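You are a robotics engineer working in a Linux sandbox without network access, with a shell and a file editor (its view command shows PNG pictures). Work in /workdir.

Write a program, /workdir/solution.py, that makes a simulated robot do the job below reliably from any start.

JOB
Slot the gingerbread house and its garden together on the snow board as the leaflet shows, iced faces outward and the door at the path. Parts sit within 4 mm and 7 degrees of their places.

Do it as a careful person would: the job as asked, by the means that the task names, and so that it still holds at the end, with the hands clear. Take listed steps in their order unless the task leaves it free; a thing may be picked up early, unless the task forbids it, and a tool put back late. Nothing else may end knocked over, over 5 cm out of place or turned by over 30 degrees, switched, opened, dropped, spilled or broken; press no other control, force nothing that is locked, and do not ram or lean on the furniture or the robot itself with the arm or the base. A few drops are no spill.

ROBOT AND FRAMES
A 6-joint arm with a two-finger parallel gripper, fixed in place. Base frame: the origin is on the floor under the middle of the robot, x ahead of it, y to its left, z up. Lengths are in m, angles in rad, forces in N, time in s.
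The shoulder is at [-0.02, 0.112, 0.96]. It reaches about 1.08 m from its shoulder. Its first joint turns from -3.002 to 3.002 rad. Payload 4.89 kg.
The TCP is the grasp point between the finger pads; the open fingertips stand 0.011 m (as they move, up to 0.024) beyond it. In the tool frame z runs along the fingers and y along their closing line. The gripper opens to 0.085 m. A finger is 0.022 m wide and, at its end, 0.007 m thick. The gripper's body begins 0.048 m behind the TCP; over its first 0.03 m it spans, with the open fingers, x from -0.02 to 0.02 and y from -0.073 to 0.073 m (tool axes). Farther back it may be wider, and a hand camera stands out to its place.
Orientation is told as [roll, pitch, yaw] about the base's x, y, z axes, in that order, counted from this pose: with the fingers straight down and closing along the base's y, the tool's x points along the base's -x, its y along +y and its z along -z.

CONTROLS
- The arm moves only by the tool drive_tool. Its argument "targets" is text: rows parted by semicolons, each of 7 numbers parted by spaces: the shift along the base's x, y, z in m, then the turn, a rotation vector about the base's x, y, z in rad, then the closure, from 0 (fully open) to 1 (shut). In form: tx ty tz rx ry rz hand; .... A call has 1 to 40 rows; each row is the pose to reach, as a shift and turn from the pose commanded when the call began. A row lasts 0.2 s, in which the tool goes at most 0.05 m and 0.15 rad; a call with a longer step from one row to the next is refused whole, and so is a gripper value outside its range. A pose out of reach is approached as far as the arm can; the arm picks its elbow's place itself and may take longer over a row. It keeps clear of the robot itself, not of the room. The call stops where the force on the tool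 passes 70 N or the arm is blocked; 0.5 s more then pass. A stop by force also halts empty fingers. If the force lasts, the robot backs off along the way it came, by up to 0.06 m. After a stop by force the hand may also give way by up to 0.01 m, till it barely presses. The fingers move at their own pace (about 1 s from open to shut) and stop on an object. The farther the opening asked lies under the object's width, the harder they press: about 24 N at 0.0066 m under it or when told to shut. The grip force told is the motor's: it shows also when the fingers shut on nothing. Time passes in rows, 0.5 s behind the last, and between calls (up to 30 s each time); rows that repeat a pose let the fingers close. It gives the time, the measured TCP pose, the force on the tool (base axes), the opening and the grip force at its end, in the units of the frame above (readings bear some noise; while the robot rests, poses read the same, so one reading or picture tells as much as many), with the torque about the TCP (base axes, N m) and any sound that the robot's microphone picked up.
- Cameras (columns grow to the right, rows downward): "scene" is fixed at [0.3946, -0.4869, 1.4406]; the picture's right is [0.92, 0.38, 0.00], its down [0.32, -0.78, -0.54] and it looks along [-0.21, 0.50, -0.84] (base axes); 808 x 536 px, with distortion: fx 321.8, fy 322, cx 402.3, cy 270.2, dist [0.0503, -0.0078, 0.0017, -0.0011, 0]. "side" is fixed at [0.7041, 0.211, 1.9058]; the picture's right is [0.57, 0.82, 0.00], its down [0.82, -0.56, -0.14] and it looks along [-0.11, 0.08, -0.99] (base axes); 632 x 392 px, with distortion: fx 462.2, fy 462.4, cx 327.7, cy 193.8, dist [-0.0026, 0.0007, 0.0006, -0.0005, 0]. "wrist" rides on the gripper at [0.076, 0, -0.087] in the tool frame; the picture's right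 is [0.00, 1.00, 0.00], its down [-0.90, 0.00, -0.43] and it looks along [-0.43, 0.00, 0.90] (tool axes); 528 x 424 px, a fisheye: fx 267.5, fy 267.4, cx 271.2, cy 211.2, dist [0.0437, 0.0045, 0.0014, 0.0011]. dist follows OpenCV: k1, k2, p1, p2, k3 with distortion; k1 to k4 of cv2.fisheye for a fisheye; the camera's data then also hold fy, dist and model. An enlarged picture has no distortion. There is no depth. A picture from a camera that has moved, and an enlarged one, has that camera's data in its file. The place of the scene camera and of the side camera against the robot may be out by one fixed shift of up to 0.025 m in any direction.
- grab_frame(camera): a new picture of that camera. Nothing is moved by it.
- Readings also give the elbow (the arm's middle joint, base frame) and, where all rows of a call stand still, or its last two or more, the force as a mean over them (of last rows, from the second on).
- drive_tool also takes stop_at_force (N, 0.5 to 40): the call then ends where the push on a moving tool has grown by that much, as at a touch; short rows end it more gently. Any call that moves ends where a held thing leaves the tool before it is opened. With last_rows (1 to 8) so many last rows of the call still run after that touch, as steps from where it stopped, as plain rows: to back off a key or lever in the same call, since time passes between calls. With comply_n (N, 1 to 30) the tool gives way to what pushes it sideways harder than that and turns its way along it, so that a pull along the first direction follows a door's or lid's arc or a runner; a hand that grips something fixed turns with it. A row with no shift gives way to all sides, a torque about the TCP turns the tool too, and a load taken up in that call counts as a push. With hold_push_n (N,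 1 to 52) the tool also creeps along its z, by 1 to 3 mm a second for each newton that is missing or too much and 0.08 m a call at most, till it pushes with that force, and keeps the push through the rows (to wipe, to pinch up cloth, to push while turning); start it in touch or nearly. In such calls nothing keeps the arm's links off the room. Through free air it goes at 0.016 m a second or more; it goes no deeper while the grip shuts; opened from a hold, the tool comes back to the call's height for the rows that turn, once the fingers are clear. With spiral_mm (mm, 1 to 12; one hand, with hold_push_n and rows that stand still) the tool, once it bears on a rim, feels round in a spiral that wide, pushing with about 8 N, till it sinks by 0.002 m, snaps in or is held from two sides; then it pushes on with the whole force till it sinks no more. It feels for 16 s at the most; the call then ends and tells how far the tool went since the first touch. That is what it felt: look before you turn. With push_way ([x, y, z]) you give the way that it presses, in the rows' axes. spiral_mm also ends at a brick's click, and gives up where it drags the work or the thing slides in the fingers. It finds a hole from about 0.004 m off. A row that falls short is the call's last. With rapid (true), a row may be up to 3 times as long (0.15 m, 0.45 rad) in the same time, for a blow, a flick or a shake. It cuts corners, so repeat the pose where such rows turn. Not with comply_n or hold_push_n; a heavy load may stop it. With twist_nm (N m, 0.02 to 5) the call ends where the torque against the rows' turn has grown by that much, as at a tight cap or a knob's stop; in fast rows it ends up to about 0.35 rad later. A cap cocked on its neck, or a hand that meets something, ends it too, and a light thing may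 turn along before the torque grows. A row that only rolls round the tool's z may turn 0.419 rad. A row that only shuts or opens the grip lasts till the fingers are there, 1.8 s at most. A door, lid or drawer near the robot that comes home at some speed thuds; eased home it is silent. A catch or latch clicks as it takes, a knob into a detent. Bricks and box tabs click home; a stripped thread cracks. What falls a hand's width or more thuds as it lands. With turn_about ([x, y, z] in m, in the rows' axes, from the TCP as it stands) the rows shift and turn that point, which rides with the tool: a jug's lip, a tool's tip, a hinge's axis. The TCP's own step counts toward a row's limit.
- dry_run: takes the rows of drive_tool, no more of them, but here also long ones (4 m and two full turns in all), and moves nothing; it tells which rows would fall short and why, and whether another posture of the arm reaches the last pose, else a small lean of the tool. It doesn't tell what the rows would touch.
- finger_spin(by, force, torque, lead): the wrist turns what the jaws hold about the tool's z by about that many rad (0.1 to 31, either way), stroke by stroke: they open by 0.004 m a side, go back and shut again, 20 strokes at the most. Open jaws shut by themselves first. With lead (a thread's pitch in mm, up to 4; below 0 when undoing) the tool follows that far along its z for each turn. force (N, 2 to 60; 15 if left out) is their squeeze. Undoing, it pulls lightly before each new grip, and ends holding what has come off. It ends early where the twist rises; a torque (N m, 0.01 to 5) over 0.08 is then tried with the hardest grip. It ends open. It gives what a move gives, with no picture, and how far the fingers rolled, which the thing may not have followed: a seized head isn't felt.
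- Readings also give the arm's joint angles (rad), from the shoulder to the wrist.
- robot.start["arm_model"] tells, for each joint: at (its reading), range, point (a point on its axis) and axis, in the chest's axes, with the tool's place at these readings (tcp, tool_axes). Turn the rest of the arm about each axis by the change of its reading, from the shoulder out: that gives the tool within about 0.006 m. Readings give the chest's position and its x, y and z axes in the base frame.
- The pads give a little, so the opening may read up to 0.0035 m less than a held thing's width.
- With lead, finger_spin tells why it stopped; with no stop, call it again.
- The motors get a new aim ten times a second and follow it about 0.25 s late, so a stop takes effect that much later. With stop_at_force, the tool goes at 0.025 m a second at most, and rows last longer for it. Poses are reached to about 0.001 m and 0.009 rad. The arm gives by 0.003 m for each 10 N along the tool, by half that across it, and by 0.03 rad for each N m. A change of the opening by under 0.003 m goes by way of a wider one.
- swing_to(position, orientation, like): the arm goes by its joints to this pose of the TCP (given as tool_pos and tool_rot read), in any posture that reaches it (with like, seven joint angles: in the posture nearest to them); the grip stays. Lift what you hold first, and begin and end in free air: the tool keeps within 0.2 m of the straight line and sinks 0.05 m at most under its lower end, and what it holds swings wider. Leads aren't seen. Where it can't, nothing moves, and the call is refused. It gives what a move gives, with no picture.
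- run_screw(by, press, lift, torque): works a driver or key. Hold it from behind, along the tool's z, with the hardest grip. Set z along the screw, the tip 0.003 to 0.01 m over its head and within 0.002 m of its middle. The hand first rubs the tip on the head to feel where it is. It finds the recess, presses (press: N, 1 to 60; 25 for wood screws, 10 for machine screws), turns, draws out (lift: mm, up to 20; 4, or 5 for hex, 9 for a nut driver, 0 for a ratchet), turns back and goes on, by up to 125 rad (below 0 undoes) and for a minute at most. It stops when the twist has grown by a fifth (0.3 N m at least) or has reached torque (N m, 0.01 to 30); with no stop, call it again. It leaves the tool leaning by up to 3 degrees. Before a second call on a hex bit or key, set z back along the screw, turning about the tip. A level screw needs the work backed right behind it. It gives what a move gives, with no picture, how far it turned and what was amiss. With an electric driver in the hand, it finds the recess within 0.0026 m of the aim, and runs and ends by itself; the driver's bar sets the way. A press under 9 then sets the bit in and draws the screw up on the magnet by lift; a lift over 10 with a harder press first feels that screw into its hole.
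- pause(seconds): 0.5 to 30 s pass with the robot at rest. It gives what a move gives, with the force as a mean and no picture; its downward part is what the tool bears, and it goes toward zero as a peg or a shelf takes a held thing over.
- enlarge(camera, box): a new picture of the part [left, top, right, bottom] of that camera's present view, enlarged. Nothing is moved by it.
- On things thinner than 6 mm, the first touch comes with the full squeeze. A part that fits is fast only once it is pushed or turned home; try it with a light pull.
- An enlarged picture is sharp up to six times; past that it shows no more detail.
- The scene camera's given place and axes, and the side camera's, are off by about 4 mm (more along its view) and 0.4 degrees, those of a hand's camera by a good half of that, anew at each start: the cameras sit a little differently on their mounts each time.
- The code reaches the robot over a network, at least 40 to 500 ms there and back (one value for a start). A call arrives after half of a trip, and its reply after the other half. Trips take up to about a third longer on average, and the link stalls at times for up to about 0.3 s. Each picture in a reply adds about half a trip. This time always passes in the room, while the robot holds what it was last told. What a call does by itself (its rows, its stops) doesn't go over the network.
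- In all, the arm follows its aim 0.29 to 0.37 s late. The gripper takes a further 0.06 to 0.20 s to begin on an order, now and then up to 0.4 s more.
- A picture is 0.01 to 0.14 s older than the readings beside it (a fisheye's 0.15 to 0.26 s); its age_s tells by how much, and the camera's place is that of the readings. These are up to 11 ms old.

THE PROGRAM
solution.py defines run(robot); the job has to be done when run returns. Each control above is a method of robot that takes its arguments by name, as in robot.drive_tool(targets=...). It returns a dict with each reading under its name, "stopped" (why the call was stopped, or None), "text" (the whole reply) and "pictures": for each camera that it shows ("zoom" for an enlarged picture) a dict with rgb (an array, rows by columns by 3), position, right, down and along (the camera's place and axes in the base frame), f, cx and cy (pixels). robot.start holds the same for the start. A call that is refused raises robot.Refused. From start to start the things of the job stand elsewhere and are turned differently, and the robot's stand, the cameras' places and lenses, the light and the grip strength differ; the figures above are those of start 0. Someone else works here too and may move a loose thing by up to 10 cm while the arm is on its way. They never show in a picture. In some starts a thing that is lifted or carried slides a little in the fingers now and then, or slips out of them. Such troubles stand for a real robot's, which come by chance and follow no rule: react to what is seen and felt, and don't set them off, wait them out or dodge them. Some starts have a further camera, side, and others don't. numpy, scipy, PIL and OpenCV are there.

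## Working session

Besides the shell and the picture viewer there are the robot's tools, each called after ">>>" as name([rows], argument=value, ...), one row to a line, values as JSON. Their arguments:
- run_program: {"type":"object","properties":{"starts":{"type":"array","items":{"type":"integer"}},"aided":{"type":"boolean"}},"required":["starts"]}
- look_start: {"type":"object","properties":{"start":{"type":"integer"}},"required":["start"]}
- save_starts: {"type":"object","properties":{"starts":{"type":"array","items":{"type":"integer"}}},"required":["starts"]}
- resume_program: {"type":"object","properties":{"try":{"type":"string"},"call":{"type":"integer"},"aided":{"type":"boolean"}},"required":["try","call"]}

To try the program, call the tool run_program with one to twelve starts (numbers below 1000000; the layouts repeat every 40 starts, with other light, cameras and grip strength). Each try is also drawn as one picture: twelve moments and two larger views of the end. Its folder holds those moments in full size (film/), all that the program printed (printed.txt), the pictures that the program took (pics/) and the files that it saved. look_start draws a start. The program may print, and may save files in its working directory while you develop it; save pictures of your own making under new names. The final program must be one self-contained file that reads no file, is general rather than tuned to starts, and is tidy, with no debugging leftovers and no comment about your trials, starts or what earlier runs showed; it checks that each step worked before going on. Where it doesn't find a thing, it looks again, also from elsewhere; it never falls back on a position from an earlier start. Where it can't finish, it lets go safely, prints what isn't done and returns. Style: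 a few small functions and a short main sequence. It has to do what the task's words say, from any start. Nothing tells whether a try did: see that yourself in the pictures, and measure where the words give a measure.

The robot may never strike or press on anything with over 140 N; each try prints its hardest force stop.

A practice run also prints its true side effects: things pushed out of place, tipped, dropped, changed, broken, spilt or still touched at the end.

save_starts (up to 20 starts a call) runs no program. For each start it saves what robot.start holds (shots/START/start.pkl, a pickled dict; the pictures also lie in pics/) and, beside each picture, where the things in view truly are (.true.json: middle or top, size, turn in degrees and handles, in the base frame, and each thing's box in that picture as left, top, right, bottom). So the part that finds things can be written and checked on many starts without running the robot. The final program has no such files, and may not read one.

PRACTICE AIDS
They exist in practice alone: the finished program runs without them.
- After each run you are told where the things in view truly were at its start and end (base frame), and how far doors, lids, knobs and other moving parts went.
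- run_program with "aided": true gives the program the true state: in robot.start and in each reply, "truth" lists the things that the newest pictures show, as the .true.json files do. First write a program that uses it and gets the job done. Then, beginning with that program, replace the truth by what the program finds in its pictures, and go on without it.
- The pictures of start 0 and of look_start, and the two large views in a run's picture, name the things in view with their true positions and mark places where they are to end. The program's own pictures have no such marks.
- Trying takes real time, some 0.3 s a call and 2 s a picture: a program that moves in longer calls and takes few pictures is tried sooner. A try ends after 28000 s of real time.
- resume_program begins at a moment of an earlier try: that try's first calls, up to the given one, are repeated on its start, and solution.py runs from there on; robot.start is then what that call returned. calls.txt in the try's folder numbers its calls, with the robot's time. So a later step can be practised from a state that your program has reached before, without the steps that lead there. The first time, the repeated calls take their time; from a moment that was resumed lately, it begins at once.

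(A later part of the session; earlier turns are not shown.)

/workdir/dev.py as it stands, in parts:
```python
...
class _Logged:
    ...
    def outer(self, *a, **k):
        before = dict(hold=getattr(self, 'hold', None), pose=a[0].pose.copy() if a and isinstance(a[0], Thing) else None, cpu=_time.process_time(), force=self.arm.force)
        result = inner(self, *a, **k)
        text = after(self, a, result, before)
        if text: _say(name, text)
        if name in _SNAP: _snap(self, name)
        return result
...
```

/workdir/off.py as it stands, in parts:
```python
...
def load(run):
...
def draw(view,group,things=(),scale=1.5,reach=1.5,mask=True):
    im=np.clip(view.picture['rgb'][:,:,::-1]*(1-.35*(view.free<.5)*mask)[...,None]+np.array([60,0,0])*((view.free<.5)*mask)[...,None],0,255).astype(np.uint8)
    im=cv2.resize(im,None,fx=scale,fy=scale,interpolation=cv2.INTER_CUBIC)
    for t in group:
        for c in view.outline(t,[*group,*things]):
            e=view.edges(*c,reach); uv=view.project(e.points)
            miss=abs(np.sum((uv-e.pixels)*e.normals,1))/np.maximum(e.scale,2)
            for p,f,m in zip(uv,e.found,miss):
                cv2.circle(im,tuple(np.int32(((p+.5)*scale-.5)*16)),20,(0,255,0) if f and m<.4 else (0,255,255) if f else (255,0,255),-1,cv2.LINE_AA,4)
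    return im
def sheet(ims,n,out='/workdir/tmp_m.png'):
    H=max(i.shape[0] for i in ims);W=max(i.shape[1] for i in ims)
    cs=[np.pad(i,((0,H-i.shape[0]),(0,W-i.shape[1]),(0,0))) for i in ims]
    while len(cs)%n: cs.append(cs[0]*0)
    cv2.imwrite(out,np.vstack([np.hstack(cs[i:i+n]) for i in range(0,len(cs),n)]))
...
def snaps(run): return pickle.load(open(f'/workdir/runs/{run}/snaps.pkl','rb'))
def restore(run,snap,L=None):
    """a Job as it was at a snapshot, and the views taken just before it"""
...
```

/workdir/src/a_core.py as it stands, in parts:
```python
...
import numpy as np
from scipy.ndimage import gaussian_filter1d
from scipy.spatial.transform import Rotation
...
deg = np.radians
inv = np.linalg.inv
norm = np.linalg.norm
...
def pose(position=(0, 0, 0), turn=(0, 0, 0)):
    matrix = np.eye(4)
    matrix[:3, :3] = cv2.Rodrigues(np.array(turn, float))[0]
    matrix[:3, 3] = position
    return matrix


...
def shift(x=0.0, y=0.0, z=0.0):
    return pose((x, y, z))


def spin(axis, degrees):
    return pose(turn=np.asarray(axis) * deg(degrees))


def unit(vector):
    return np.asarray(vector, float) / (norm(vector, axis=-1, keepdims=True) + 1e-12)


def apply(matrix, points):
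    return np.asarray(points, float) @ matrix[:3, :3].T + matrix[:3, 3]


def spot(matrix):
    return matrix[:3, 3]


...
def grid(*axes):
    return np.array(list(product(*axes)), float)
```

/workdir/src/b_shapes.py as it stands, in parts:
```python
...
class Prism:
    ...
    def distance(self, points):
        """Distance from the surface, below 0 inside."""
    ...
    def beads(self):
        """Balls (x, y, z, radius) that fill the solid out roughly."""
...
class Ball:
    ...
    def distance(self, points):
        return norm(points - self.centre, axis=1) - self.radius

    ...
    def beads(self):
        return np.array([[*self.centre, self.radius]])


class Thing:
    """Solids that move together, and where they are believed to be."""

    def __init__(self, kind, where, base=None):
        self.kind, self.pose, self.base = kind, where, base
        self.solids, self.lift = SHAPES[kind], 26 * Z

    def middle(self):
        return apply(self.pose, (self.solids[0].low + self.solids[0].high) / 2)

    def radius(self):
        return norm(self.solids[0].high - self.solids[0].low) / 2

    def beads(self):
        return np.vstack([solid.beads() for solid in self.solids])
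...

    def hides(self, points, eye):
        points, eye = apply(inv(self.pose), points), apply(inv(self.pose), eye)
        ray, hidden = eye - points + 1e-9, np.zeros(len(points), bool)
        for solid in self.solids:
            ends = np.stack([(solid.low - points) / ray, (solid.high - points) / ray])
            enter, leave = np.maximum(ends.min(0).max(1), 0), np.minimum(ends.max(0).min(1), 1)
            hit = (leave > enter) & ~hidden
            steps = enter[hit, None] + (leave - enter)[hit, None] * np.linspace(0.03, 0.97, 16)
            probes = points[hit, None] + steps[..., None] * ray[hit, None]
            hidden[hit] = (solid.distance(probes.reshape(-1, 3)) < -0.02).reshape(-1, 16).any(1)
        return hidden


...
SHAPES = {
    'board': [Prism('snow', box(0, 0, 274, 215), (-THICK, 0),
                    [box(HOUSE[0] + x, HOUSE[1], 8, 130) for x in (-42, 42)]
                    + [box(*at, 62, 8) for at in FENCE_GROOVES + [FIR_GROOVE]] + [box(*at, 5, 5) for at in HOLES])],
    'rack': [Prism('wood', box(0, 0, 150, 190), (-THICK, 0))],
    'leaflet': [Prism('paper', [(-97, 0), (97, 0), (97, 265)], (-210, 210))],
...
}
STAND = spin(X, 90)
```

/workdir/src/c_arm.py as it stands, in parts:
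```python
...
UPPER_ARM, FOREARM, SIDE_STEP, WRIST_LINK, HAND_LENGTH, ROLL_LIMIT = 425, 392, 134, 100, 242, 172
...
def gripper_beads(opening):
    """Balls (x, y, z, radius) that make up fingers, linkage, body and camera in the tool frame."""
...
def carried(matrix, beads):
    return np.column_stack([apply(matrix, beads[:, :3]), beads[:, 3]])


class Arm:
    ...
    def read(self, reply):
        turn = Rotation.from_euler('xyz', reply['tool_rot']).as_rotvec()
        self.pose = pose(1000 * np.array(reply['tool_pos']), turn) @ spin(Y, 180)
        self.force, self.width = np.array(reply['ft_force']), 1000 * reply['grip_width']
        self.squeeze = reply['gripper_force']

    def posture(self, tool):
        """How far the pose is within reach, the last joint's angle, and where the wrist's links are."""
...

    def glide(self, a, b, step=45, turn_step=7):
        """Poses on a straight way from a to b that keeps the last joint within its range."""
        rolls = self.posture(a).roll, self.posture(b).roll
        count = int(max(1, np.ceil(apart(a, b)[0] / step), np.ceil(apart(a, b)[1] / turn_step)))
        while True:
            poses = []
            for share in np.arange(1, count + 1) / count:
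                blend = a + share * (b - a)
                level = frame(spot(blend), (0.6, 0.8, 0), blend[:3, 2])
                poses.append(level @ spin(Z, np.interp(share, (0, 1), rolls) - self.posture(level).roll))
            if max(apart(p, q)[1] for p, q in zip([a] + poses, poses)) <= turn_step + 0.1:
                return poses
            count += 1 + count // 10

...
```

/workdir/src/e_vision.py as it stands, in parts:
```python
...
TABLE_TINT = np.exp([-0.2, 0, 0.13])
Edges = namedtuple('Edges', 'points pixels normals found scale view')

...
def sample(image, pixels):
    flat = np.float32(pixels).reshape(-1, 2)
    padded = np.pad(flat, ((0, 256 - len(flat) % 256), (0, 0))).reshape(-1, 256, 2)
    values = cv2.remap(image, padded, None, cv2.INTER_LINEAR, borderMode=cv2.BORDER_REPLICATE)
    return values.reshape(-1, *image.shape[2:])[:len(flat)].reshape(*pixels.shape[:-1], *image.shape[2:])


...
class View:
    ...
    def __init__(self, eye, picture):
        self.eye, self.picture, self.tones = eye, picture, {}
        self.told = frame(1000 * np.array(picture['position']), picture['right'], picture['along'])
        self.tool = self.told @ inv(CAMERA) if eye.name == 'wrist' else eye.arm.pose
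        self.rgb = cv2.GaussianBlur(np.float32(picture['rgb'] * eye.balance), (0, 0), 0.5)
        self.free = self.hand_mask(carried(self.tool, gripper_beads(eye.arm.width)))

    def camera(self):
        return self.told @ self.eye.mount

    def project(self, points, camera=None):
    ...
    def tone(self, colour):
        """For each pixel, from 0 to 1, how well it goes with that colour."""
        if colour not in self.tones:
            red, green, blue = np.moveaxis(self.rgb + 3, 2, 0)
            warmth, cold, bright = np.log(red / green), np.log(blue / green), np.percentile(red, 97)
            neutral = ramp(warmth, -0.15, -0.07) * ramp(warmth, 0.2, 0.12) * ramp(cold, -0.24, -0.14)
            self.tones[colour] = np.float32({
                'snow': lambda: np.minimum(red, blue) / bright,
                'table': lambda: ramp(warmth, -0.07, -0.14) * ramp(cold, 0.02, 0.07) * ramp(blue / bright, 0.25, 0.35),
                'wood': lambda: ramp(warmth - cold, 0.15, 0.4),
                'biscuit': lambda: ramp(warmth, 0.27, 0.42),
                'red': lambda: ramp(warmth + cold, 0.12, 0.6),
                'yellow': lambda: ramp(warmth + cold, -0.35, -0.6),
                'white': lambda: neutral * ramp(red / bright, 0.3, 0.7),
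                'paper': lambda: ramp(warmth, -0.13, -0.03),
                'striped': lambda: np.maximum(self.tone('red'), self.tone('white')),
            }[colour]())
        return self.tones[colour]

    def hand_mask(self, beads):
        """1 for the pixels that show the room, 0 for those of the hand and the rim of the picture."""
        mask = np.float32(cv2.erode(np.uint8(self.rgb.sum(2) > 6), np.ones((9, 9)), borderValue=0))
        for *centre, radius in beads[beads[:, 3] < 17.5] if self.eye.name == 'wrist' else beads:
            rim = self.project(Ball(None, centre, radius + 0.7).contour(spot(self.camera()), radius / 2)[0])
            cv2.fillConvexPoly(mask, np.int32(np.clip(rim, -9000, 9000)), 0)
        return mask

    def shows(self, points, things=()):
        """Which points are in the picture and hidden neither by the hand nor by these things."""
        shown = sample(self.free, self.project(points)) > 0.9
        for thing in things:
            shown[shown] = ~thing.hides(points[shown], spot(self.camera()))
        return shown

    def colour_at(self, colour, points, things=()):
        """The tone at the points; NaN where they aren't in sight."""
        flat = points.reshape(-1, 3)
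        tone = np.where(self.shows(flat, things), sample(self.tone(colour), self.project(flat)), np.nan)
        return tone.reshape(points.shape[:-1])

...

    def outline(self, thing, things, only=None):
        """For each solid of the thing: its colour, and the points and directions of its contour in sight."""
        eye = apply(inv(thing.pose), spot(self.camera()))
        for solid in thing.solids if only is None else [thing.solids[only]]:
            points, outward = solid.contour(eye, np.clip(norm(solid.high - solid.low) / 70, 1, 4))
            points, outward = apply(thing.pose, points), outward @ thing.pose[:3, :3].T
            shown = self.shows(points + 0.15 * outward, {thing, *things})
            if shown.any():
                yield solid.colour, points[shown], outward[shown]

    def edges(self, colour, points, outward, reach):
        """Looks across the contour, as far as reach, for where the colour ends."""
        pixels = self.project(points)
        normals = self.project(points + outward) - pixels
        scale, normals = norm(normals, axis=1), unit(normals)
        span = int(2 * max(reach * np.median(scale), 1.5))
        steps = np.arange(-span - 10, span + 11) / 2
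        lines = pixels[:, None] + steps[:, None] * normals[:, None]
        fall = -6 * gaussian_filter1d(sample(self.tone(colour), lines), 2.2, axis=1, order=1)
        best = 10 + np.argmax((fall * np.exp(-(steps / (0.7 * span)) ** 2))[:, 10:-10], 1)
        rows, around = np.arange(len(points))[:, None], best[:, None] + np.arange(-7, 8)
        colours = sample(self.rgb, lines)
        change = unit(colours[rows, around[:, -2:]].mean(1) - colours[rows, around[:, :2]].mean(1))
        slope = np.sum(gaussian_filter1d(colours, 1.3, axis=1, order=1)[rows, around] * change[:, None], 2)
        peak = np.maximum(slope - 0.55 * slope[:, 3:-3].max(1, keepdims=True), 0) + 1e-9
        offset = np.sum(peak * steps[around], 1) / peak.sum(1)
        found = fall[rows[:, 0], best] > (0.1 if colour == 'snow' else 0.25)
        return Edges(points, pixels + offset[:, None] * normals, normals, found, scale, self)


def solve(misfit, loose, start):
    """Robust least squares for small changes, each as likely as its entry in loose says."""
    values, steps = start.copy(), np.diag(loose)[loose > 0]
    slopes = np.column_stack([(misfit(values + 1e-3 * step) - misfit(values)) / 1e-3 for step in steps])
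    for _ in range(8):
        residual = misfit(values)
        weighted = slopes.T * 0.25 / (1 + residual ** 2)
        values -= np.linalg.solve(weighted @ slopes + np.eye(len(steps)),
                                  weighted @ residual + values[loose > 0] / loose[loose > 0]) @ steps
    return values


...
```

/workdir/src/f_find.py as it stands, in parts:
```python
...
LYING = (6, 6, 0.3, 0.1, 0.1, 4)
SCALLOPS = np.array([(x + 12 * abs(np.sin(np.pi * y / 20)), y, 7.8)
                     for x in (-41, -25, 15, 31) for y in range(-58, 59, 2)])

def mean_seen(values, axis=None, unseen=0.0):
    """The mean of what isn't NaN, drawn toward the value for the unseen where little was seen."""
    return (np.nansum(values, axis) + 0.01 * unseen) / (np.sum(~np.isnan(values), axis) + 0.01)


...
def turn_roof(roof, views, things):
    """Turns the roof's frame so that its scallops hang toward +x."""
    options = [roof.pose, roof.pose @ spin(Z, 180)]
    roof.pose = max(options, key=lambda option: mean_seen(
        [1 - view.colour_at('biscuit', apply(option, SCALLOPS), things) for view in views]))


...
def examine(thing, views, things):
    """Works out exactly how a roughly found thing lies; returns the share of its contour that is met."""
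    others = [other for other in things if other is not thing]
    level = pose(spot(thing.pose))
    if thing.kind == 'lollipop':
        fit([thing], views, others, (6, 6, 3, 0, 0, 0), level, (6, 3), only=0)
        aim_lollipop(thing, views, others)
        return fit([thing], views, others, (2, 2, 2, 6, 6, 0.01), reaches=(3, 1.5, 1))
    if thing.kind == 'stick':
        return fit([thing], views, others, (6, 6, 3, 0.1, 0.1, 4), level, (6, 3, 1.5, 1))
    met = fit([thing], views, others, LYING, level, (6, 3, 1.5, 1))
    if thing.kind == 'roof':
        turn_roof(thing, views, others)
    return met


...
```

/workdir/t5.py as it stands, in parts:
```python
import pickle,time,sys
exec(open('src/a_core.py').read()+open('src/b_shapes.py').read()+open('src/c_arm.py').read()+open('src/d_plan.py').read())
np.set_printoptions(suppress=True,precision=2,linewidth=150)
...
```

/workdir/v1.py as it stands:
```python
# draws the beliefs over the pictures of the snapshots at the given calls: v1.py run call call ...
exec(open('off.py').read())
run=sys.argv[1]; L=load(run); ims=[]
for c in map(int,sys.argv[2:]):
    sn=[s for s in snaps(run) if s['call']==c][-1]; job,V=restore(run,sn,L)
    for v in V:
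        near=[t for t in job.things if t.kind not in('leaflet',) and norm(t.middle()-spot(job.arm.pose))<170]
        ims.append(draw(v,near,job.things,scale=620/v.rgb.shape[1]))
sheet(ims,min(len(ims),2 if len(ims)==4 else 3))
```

```bash
cd /workdir; python - <<'E'
p='src/b_shapes.py'; s=open(p).read()
s=s.replace('''class Thing:
    """Solids that move together, and where they are believed to be."""

    def __init__(self, kind, where, base=None):
        self.kind, self.pose, self.base = kind, where, base
        self.solids, self.lift = SHAPES[kind], 26 * Z
''','''class Scallops:
    """The lines of icing on a roof panel."""
    colour = 'icing'

    def __init__(self):
        rows, y = grid((-41.25, -25.1, 15.45, 31.6), np.arange(-57, 58, 3)).T
        sine, cosine = np.sin(y * np.pi / 20.17), np.cos(y * np.pi / 20.17)
        smooth = abs(sine) > 0.3
        self.points = np.column_stack([rows + 10.9 * abs(sine), y, np.full(len(y), 7.3)])[smooth]
        self.along = (Y + np.outer(1.7 * np.sign(sine) * cosine, X))[smooth]

    def contour(self, eye, spacing):
        across = unit(np.cross(self.along, eye - self.points))
        return np.vstack([self.points + 0.9 * across, self.points - 0.9 * across]), np.vstack([across, -across])


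class Thing:
    """Solids that move together, where they are believed to be, and the board or rack that they stand in."""

    def __init__(self, kind, where, base=None):
        self.kind, self.pose, self.base = kind, where, base
        self.solids, self.lift = SHAPES[kind], 26 * Z
''')
s=s.replace('''    def hides(self, points, eye):
        points, eye = apply(inv(self.pose), points), apply(inv(self.pose), eye)
        ray, hidden = eye - points + 1e-9, np.zeros(len(points), bool)
        for solid in self.solids:
            ends = np.stack([(solid.low - points) / ray, (solid.high - points) / ray])
            enter, leave = np.maximum(ends.min(0).max(1), 0), np.minimum(ends.max(0).min(1), 1)
            hit = (leave > enter) & ~hidden
            steps = enter[hit, None] + (leave - enter)[hit, None] * np.linspace(0.03, 0.97, 16)
            probes = points[hit, None] + steps[..., None] * ray[hit, None]
            hidden[hit] = (solid.distance(probes.reshape(-1, 3)) < -0.02).reshape(-1, 16).any(1)
        return hidden
''','''    def hides(self, points, eye, colours=None):
        """Which points the thing's solids, or those of these colours, hide from the eye."""
        points, eye = apply(inv(self.pose), points), apply(inv(self.pose), eye)
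        ray, hidden = eye - points + 1e-9, np.zeros(len(points), bool)
        for solid in self.solids:
            ends = np.stack([(solid.low - points) / ray, (solid.high - points) / ray])
            enter, leave = np.maximum(ends.min(0).max(1), 0), np.minimum(ends.max(0).min(1), 1)
            hit = (leave > enter) & ~hidden
            if hit.any() and (colours is None or solid.colour in colours):
                steps = enter[hit, None] + (leave - enter)[hit, None] * np.linspace(0.03, 0.97, 16)
                probes = points[hit, None] + steps[..., None] * ray[hit, None]
                hidden[hit] = (solid.distance(probes.reshape(-1, 3)) < -0.02).reshape(-1, 16).any(1)
        return hidden

    def outline(self, eye, things):
        """Colour, points and outward directions of each contour, where the eye sees it against another colour."""
        spacing = np.clip(self.radius() / 35, 1, 4)
        for solid in self.solids + ([SCALLOPS] if self.kind == 'roof' else []):
            points, outward = solid.contour(apply(inv(self.pose), eye), spacing)
            points, outward = apply(self.pose, points), outward @ self.pose[:3, :3].T
            behind = points + 1.5 * outward + 400 * unit(points + 1.5 * outward - eye)
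            shown = np.ones(len(points), bool)
            for thing in {self, *things}:
                shown[shown] = ~thing.hides((points + 0.15 * outward)[shown], eye)
                shown[shown] = ~thing.hides(behind[shown], eye, LOOK_ALIKES.get(solid.colour, ()))
            yield solid.colour, points[shown], outward[shown]
''')
s=s.replace("STAND = spin(X, 90)\n","""SCALLOPS = Scallops()
LOOK_ALIKES = {'biscuit': ['biscuit'], 'wood': ['wood', 'biscuit'], 'red': ['red'], 'white': ['snow', 'paper'],
               'striped': ['snow', 'paper']}
STAND = spin(X, 90)
""")
open(p,'w').write(s)

p='src/c_arm.py'; s=open(p).read()
s=s.replace('''    def glide(self''','''    def beads(self, tool):
        """Balls that make up the whole arm at that pose."""
        wrist = self.posture(tool).beads
        side, reach = unit(wrist[1, :3] - wrist[3, :3]), wrist[3, :3] - self.shoulder
        ahead = (UPPER_ARM ** 2 - FOREARM ** 2 + reach @ reach) / (2 * norm(reach))
        rise = np.sqrt(max(UPPER_ARM ** 2 - ahead ** 2, 0))
        elbow = self.shoulder + ahead * unit(reach) + rise * unit(np.cross(reach, side))
        links = np.vstack([np.linspace(self.shoulder, elbow, 9) + SIDE_STEP * side, np.linspace(elbow, wrist[3, :3], 9)])
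        return np.vstack([carried(tool, gripper_beads(self.width)), wrist, np.column_stack([links, np.full(18, 58)])])

    def glide(self''')
open(p,'w').write(s)

p='src/e_vision.py'; s=open(p).read()
s=s.replace("self.free = self.hand_mask(carried(self.tool, gripper_beads(eye.arm.width)))","self.free = self.arm_mask(eye.arm.beads(self.tool))")
s=s.replace('''    def hand_mask(self, beads):
        """1 for the pixels that show the room, 0 for those of the hand and the rim of the picture."""''','''    def arm_mask(self, beads):
        """1 for the pixels that show the room, 0 for those of the robot and the rim of the picture."""''')
s=s.replace('''        for *centre, radius in beads[beads[:, 3] < 17.5] if self.eye.name == 'wrist' else beads:
''','''        in_front = apply(inv(self.camera()), beads[:, :3])[:, 2] > beads[:, 3]
        for *centre, radius in beads[in_front & ((beads[:, 3] < 17.5) | (self.eye.name != 'wrist'))]:
''')
s=s.replace("""                'red': lambda""","""                'icing': lambda: 1 - self.tone('biscuit'),
                'red': lambda""")
a=s.index('    def outline(self, thing, things, only=None):'); b=s.index('    def edges(self')
s=s[:a]+'''    def outline(self, group, things):
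        """The contours of the group, as far as they are in the picture."""
        for thing in group:
            for colour, points, outward in thing.outline(spot(self.camera()), [*group, *things]):
                shown = self.shows(points + 0.5 * outward)
                if shown.any():
                    yield colour, points[shown], outward[shown]

'''+s[b:]
a=s.index('def solve(')
s=s[:a]+'''def shared_errors(edges, views):
    """Likely errors that many edge points have in common: a swollen contour, and a view that is off as a whole."""
    swollen = block_diag(*[np.full((e.found.sum(), 1), 0.3) for e in edges])
    off = [np.vstack([e.normals[e.found] * (e.view is view) * VIEW_ERROR[view.eye.name] for e in edges])
           for view in views]
    return np.hstack([swollen, *off])


def solve(misses, shared, scale, loose, start):
    """Robust least squares for small changes, each as likely as its entry in loose says; gives what is left too."""
    values, steps, extra = start.copy(), np.diag(loose)[loose > 0], np.zeros(shared.shape[1])
    left = misses(values)
    slopes = np.column_stack([(misses(values + 1e-3 * step) - left) / 1e-3 for step in steps] + [shared])
    for _ in range(8):
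        weighted = slopes.T * POINT_WEIGHT / (scale ** 2 + left ** 2)
        change = np.linalg.solve(weighted @ slopes + np.eye(len(weighted)),
                                 weighted @ left + np.append(values[loose > 0] / loose[loose > 0], extra))
        values, extra = values - change[:len(steps)] @ steps, extra - change[len(steps):]
        left = misses(values) + shared @ extra
    return values, left


def fit(group, views, things, loose, about=None, reaches=(3, 1.5, 1, 0.7), mount_loose=(0,) * 6):
    """Moves the group as one till its contours meet the edges in the views.

    loose gives the likely error along and about (in degrees) the axes of the frame 'about'.
    Returns the share of the contour that is then met.
    """
    about = group[0].pose if about is None else about
    eye, loose = views[0].eye, np.array([*loose, *mount_loose], float)
    homes, mount, total = [thing.pose for thing in group], eye.mount, np.zeros(12)

    def placed(values):
        return about @ pose(values[:3], deg(values[3:6])) @ inv(about), mount @ pose(values[6:9], deg(values[9:]))

    def misses(values):
        motion, lens = placed(values)
        motion, lens = motion @ inv(placed(total)[0]), inv(eye.mount) @ lens
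        return np.concatenate([
            (np.sum((e.view.project(apply(motion, e.points), e.view.camera() @ lens) - e.pixels) * e.normals, 1)
             / e.scale)[e.found] for e in edges])

    for reach in reaches:
        edges = [view.edges(*contour, reach) for view in views for contour in view.outline(group, things)]
        if sum(e.found.sum() for e in edges) < 12:
            return 0
        total, left = solve(misses, shared_errors(edges, views), 0.3 * reach, loose, total)
        motion, eye.mount = placed(total)
        for thing, home in zip(group, homes):
            thing.pose = motion @ home
    return np.sum(abs(left) < 0.4) / sum(len(e.found) for e in edges)


def realign(group, views, things, about, changes, blur):
    """Moves the group by that one of the changes (shifts and turns in degrees) that best brings out its contours."""
    turns = Rotation.from_rotvec(deg(changes[:, 3:])).as_matrix()
    scores = -1e-3 * norm(changes, axis=1)
    for view in views:
        for colour, points, outward in view.outline(group, things):
            points, outward = points[::2], outward[::2]
            scale = np.median(norm(view.project(points + outward) - view.project(points), axis=1))
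            tone = cv2.GaussianBlur(view.tone(colour), (0, 0), blur * scale)
            sides = apply(inv(about), np.stack([points - 0.9 * blur * outward, points + 1.8 * blur * outward]))
            for part in np.array_split(np.arange(len(changes)), len(changes) // 1000 + 1):
                moved = np.einsum('mij,snj->smni', turns[part], sides) + changes[part, None, :3]
                pixels = view.project(apply(about, moved))
                inside, outside = sample(tone, pixels)
                scores[part] += np.sum((inside - outside) * sample(view.free, pixels).min(0), 1)
    best = changes[np.argmax(scores)]
    for thing in group:
        thing.pose = about @ pose(best[:3], deg(best[3:])) @ inv(about) @ thing.pose
'''
s=s.replace("return Edges(points, pixels + offset[:, None] * normals, normals, found, scale, self)","return Edges(points, pixels + offset[:, None] * normals, normals, found, np.maximum(scale, 1.5), self)")
s=s.replace("Edges = namedtuple","VIEW_ERROR, POINT_WEIGHT = {'wrist': 0.1, 'scene': 0.5}, 0.1\nEdges = namedtuple")
open(p,'w').write(s)
p='src/a_core.py'; s=open(p).read()
s=s.replace("from scipy.ndimage","from scipy.linalg import block_diag\nfrom scipy.ndimage")
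open(p,'w').write(s)
p='src/f_find.py'; s=open(p).read()
a=s.index("SCALLOPS = np.array"); b=s.index("\n\ndef mean_seen")
s=s[:a]+s[b:]
s=s.replace("[1 - view.colour_at('biscuit', apply(option, SCALLOPS), things) for view in views]","[view.colour_at('icing', apply(option, SCALLOPS.points), things) for view in views]")
s=s.replace("""        fit([thing], views, others, (6, 6, 3, 0, 0, 0), level, (6, 3), only=0)
""","""        ball = Thing('ball', thing.pose)
        fit([ball], views, others, (6, 6, 3, 0, 0, 0), level, (6, 3))
        thing.pose = ball.pose
""")
s=s.replace("""    met = fit([thing], views, others, LYING, level, (6, 3, 1.5, 1))
    if thing.kind == 'roof':
        turn_roof(thing, views, others)
    return met
""","""    panel = Thing('panel', thing.pose)
    fit([panel], views, others, LYING, level, (6, 3, 1.5))
    thing.pose = panel.pose
    turn_roof(thing, views, others)
    return fit([thing], views, others, LYING, level, (1.5, 1))
""")
open(p,'w').write(s)
p='src/b_shapes.py'; s=open(p).read()
s=s.replace("SCALLOPS = Scallops()","SHAPES.update(panel=SHAPES['roof'][:1], ball=SHAPES['lollipop'][:1])\nSCALLOPS = Scallops()")
open(p,'w').write(s)
p='off.py'; s=open(p).read()
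s=s.replace("""    for t in group:
        for c in view.outline(t,[*group,*things]):""","""    if 1:
        for c in view.outline(group,things):""")
open(p,'w').write(s)
E
cat > t13.py <<'E'
# replays the in-hand fits of aided runs against the truth
exec(open('off.py').read())
def truth_of(L,call,t):
    for name,kw,r in L[call::-1]:
        if r.get('truth'):
            T=r['truth']; T=T['things'] if isinstance(T,dict) else T
            c=t.middle() if t.kind!='lollipop' else apply(t.pose,(0,0,-18.5))
            if t.kind=='roof': c=apply(t.pose,(0,0,12))
            T=[x for x in T if t.kind.split()[-1] in x['name']]
            if T:
                x=min(T,key=lambda x:norm(1000*np.array(x['centre'])-c)); up=t.pose[2,2 if t.kind in('roof','lollipop','stick') else 1]
                return c-1000*np.array(x['centre']),np.degrees(np.arccos(min(1,abs(up)))),x['tilt']
SLIPS=grid(range(-12,13,2),[0],range(-10,15,2),[0],range(-27,28,3),[0])
if __name__=='__main__':
  for run in sys.argv[1:]:
    L=load(run); S=snaps(run)
    for i,sn in enumerate(S):
        if sn['label']!='check_hold': continue
        job,V=restore(run,sn,L); th=job.held; tool=V[0].tool; others=[t for t in job.things if t is not th]
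        if th.kind in os.environ.get('SKIP','').split(','): continue
        t0=time.time(); old=th.pose; e0=truth_of(L,sn['call'],th)
        about=tool@shift(z=12); w=2 if th.kind in('roof','lollipop') else .3
        realign([th],V,others,about,SLIPS,1.2); d=inv(about)@th.pose@inv(old)@about
        m=fit([th],V,others,(3,.3,3,w,3,w),about); e1=truth_of(L,sn['call'],th)
        ms=[fit([Thing(th.kind,th.pose)],[v],others,(.01,)*6,reaches=(.7,)) for v in V]
        print(sn['call'],th.kind[:6],'old %s %.0f/%d'%(e0[0].round(1),e0[1],e0[2]),'new %s %.0f'%(e1[0].round(1),e1[1]),'met %.2f'%m,np.round(ms,2),'%.1fs'%(time.time()-t0),flush=True)
E
(python t13.py 012_start1 > o1.txt 2>&1 & python t13.py 012_start0 > o2.txt 2>&1; wait); cat o1.txt; head -24 o2.txt
```

```text
35 wall old [0.7 0.7 0. ] 0/0 new [ 0.6  0.6 -0.1] 0 met 0.96 [0.96 0.96] 0.6s
44 wall old [ 0.2  0.4 -0.4] 0/0 new [ 0.3  0.4 -0. ] 0 met 0.90 [0.93 0.88] 0.4s
57 wall old [0.3 1.  0.4] 0/0 new [0.5 0.9 0.1] 0 met 0.98 [0.96 1.  ] 0.4s
63 wall old [ 0.7  0.4 -1. ] 0/0 new [ 0.6  0.4 -0.6] 0 met 0.96 [0.95 0.97] 0.4s
77 window old [-0.3 -0.2  1. ] 0/1 new [-0.4 -0.2  0.4] 0 met 0.90 [0.93 0.88] 0.3s
86 window old [-0.4 -0.3  0.9] 0/0 new [-0.5  0.1 -0.2] 0 met 0.90 [0.93 0.84] 0.3s
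100 door g old [-0.6 -0.7  1.3] 0/0 new [-0.7 -0.8  2.8] 2 met 0.80 [0.95 0.63] 0.3s
109 door g old [ 0.4  1.2 -0.1] 1/0 new [ 0.3  1.6 -0.5] 1 met 0.97 [0.98 0.  ] 0.2s
123 roof old [-0.5  0.  -0.3] 45/45 new [-0.5 -0.2 -0.1] 45 met 0.93 [0.92 0.95] 1.1s
132 roof old [-0.3 -0.6 -0.4] 45/45 new [-0.2 -0.8  0.3] 45 met 0.92 [0.92 0.93] 0.7s
146 roof old [-0.3  0.9 -0.2] 45/45 new [-0.8  0.7  0.1] 45 met 0.84 [0.85 0.  ] 0.6s
152 roof old [ 0.2  1.3 -0.9] 45/45 new [-0.1  1.3 -0.6] 45 met 0.88 [0.88 0.  ] 0.6s
164 stick old [ 0.2 -0.1  0.1] 90/90 new [-1.7 -0.   0.2] 90 met 0.52 [0.   0.52] 0.4s
169 stick old [ 0.5  0.3 -0.6] 90/90 new [ 0.5  0.3 -0.5] 90 met 0.64 [0.92 0.6 ] 0.3s
182 forked old [-0.2  0.1  1.5] 0/0 new [-0.3  0.9  0.9] 0 met 0.95 [0.95 0.95] 0.4s
188 forked old [-1.  -2.6 -1.5] 1/0 new [-0.9 -2.4 -3.3] 0 met 0.71 [0.89 0.47] 0.3s
191 forked old [-0.4 -1.1  1.9] 1/1 new [-0.3  0.3  1.1] 1 met 0.95 [0.97 0.94] 0.3s
200 forked old [-1.2 -4.6 -1.7] 0/0 new [-1.1 -4.4 -1.7] 2 met 0.68 [0.91 0.39] 0.3s
203 forked old [-0.7 -1.3  2.2] 1/2 new [-0.6  0.6  1.3] 2 met 0.96 [0.96 0.94] 0.3s
212 forked old [-0.9  0.9 -3.6] 2/10 new [-0.7  0.8 -0.6] 10 met 0.80 [0.9  0.67] 0.3s
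215 forked old [-0.8 -1.5  3.1] 5/7 new [-0.7 -0.2  3.1] 7 met 0.95 [0.98 0.89] 0.3s
220 forked old [-1.1  1.8 -2.4] 0/11 new [-0.8  0.   0.2] 12 met 0.81 [0.83 0.66] 0.3s
223 forked old [-0.4 -0.5  1.9] 7/11 new [-0.3  0.4  1.8] 10 met 0.95 [0.99 0.89] 0.3s
232 forked old [-0.5 -0.5  2.1] 0/0 new [-0.5 -0.2  2. ] 1 met 0.92 [0.99 0.77] 0.3s
235 forked old [-1.1 -1.   2.8] 0/2 new [-1.1  0.   2.1] 1 met 0.94 [0.99 0.87] 0.4s
242 forked old [-1.3  0.4 -3.8] 0/11 new [-1.2  0.2  0.4] 11 met 0.94 [0.98 0.88] 0.3s
245 forked old [-0.5 -0.9  2.9] 7/11 new [-0.5  0.5  1.5] 11 met 0.97 [0.99 0.95] 0.3s
250 forked old [-1.3 -0.7  2.4] 5/7 new [-1.3 -0.4  1.7] 7 met 0.89 [0.83 0.93] 0.4s
259 forked old [-0.4 -1.1  2.5] 5/4 new [-0.4  0.6  1. ] 4 met 0.95 [0.96 0.96] 0.4s
268 forked old [-0.5 -0.5  2.7] 2/1 new [-0.5  0.4  1.3] 0 met 0.97 [0.99 0.95] 0.4s
277 forked old [-0.4 -0.8  1.1] 0/1 new [-0.4 -0.4  0.6] 2 met 0.95 [0.97 0.95] 0.3s
286 forked old [-0.3 -0.3  1.3] 1/1 new [-0.3  0.3  0.5] 1 met 0.98 [0.99 0.95] 0.4s
291 forked old [-0.5 -0.7  2.5] 2/1 new [-0.4  0.4  1.1] 1 met 0.97 [0.98 0.95] 0.3s
300 forked old [-1.2 -0.7  1.4] 1/5 new [-1.2  0.7 -0.1] 5 met 0.95 [0.99 0.89] 0.3s
303 forked old [-0.2 -0.6  2.1] 4/5 new [-0.2  0.1  1.3] 6 met 0.97 [0.97 0.96] 0.4s
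39 wall old [-0.5 -0.6  1.6] 0/0 new [-0.7 -0.6  1.4] 0 met 0.95 [0.94 0.96] 0.7s
48 wall old [ 0.1 -0.8  0.4] 0/0 new [-0.  -0.7  0.7] 0 met 0.97 [0.98 0.96] 0.4s
61 wall old [-0.5 -0.3  1. ] 1/1 new [-1.  -0.2  0.8] 1 met 0.98 [0.98 0.92] 0.4s
70 wall old [-0.5 -0.7  0.3] 0/0 new [-0.5 -0.7  0.5] 0 met 0.96 [0.94 0.98] 0.4s
84 window old [-0.  -0.3  1.4] 0/0 new [ 0.1 -0.4  1.5] 0 met 0.94 [0.95 0.95] 0.4s
90 window old [-0.2 -0.9  1.1] 0/0 new [-0.2 -0.9 -0.4] 2 met 0.86 [0.97 0.63] 0.3s
103 door g old [-0.4 -0.5  1.5] 1/0 new [-0.4 -0.6  1.5] 0 met 0.92 [0.91 0.92] 0.3s
109 door g old [ 0.2 -0.4  1.4] 0/0 new [ 0.3 -3.7 -8.2] 0 met 0.92 [0.87 0.  ] 0.3s
126 roof old [ 0.3 -0.6  0.3] 45/45 new [ 0.8 -1.5  0.1] 45 met 0.80 [0.77 0.79] 0.8s
135 roof old [-0.1 -0.6 -0.1] 45/45 new [ 0.3 -1.2  0.1] 45 met 0.83 [0.81 0.86] 0.8s
150 roof old [-1.1 -0.4  2.6] 42/45 new [-1.4  1.2  1. ] 43 met 0.84 [0.84 0.  ] 0.6s
158 roof old [-1.1 -0.8  1.9] 43/45 new [-1.5  1.2  0.2] 45 met 0.90 [0.91 0.  ] 0.6s
161 roof old [-0.8 -1.1  1.9] 44/48 new [-0.9  0.5  0.4] 46 met 0.85 [0.85 0.  ] 0.7s
168 roof old [-1.1 -0.6  2.6] 43/47 new [-1.2  1.   1. ] 46 met 0.83 [0.83 0.  ] 0.7s
171 roof old [-1.3 -1.4  2.3] 45/49 new [-1.4  0.2  0.7] 47 met 0.82 [0.82 0.  ] 0.7s
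177 roof old [-0.4 -0.7  2.5] 44/47 new [-0.5  0.8  1. ] 46 met 0.83 [0.83 0.  ] 0.7s
180 roof old [-0.8 -1.4  2.3] 45/49 new [-0.9  0.2  0.8] 47 met 0.84 [0.86 0.  ] 0.6s
188 roof old [-1.1 -1.4  2.7] 44/48 new [-1.5  0.4  1.2] 46 met 0.77 [0.77 0.  ] 0.6s
191 roof old [ 0.2 -1.9  2.1] 45/49 new [-0.5  0.   0.8] 47 met 0.59 [0.59 0.  ] 0.6s
197 roof old [-0.3 -0.8  2.1] 45/49 new [-0.4  0.6  0.8] 47 met 0.70 [0.71 0.  ] 0.6s
200 roof old [ 0.1 -2.1  2.9] 45/50 new [-0.6 -0.5  1.6] 47 met 0.68 [0.69 0.  ] 0.6s
205 roof old [-1.  -1.4  2.6] 44/48 new [-1.2  0.2  1.1] 46 met 0.70 [0.71 0.  ] 0.6s
208 roof old [-0.6 -1.9  2.7] 45/50 new [-0.9 -0.2  1.3] 48 met 0.71 [0.73 0.  ] 0.6s
217 roof old [-0.8 -1.1  2.1] 43/47 new [-1.1  0.5  0.6] 46 met 0.75 [0.75 0.  ] 0.6s
```

```bash
cd /workdir; cat > t14.py <<'E'
exec(open('t13.py').read().split("if __name__")[0])
ims=[]
for run,call,k in (('012_start0',150,0),('012_start1',188,1),('012_start1',182,1),('012_start2',365,1)):
    L=load(run); sn=[s for s in snaps(run) if s['call']==call][-1]
    job,V=restore(run,sn,L); th=job.held; tool=V[0].tool; others=[t for t in job.things if t is not th]
    about=tool@shift(z=12); w=2 if th.kind in('roof','lollipop') else .3
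    realign([th],V,others,about,SLIPS,1.2); m=fit([th],V,others,(3,.3,3,w,3,w),about)
    if k==0: ims.append(draw(V[0],[th],others,scale=800/V[0].rgb.shape[1]))
    else:
        im=draw(V[1],[th],others,scale=4); c=np.int32(V[1].project(th.middle())*4); ims.append(im[max(c[1]-400,0):c[1]+400,c[0]-400:c[0]+400])
sheet(ims,2)
E
python t14.py
```

```text
Traceback (most recent call last):
  File "/workdir/t14.py", line 10, in <module>
    im=draw(V[1],[th],others,scale=4); c=np.int32(V[1].project(th.middle())*4); ims.append(im[max(c[1]-400,0):c[1]+400,c[0]-400:c[0]+400])
            ~^^^
IndexError: list index out of range
```

View /workdir/tmp_m.png

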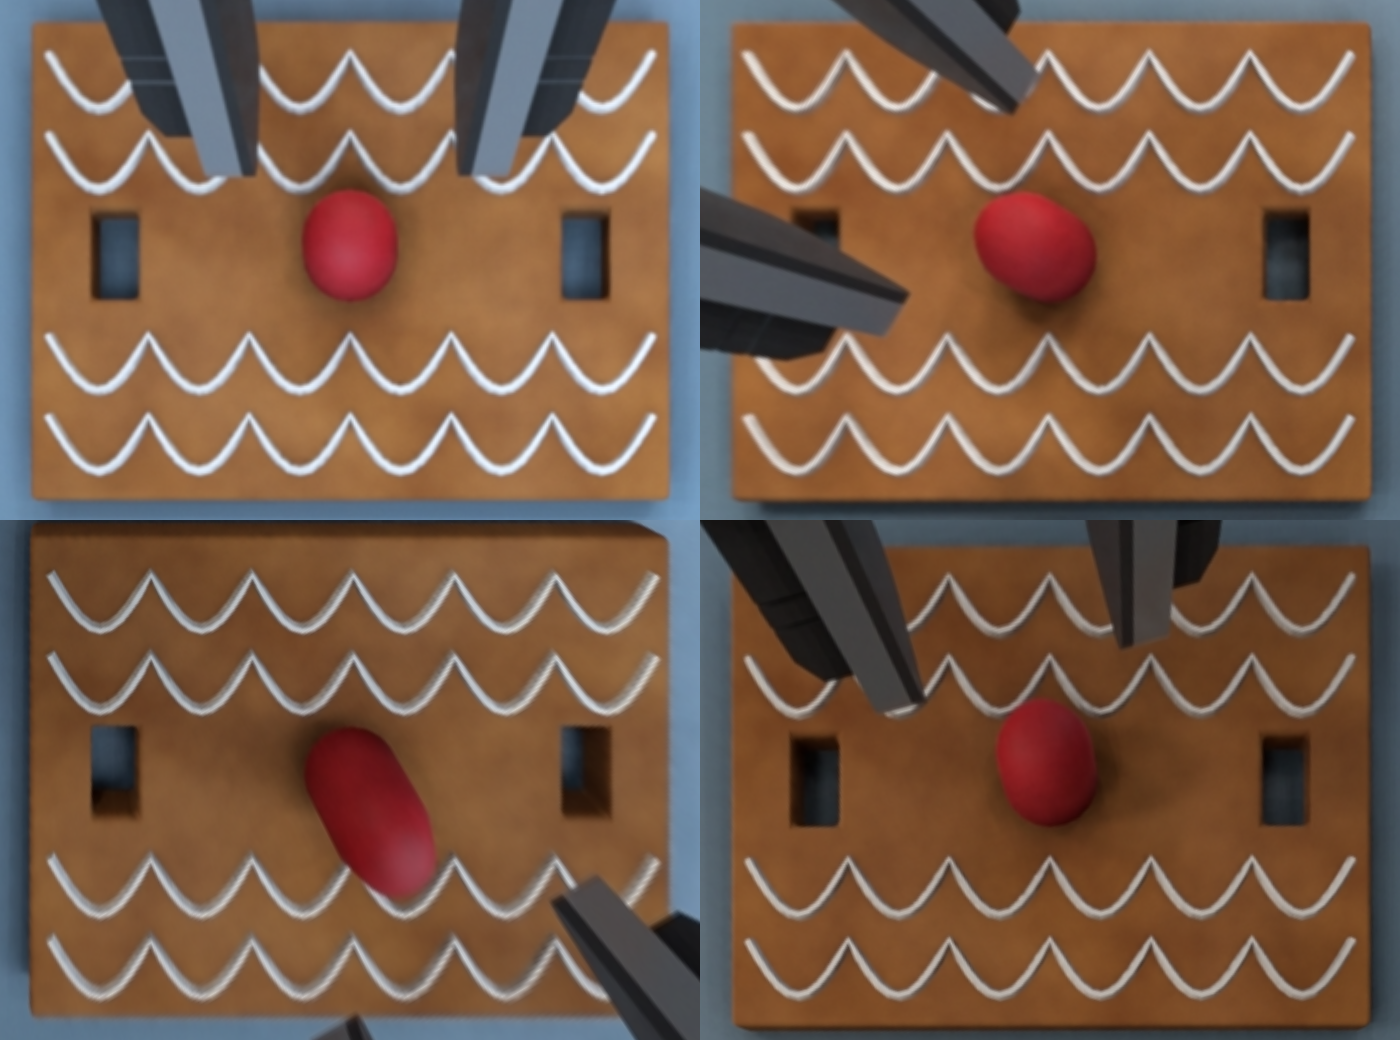

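```bash
cd /workdir; head -1 runs/012_start2/printed.txt; sed -i "s/('012_start2',365,1)/('012_start0',158,0)/" t14.py; python t14.py; cp tmp_m.png tmp_n.png; python v1.py 012_start2 25
```

```text
[25 t41] survey scene None mount [0. 0. 0.] cpu 27
```

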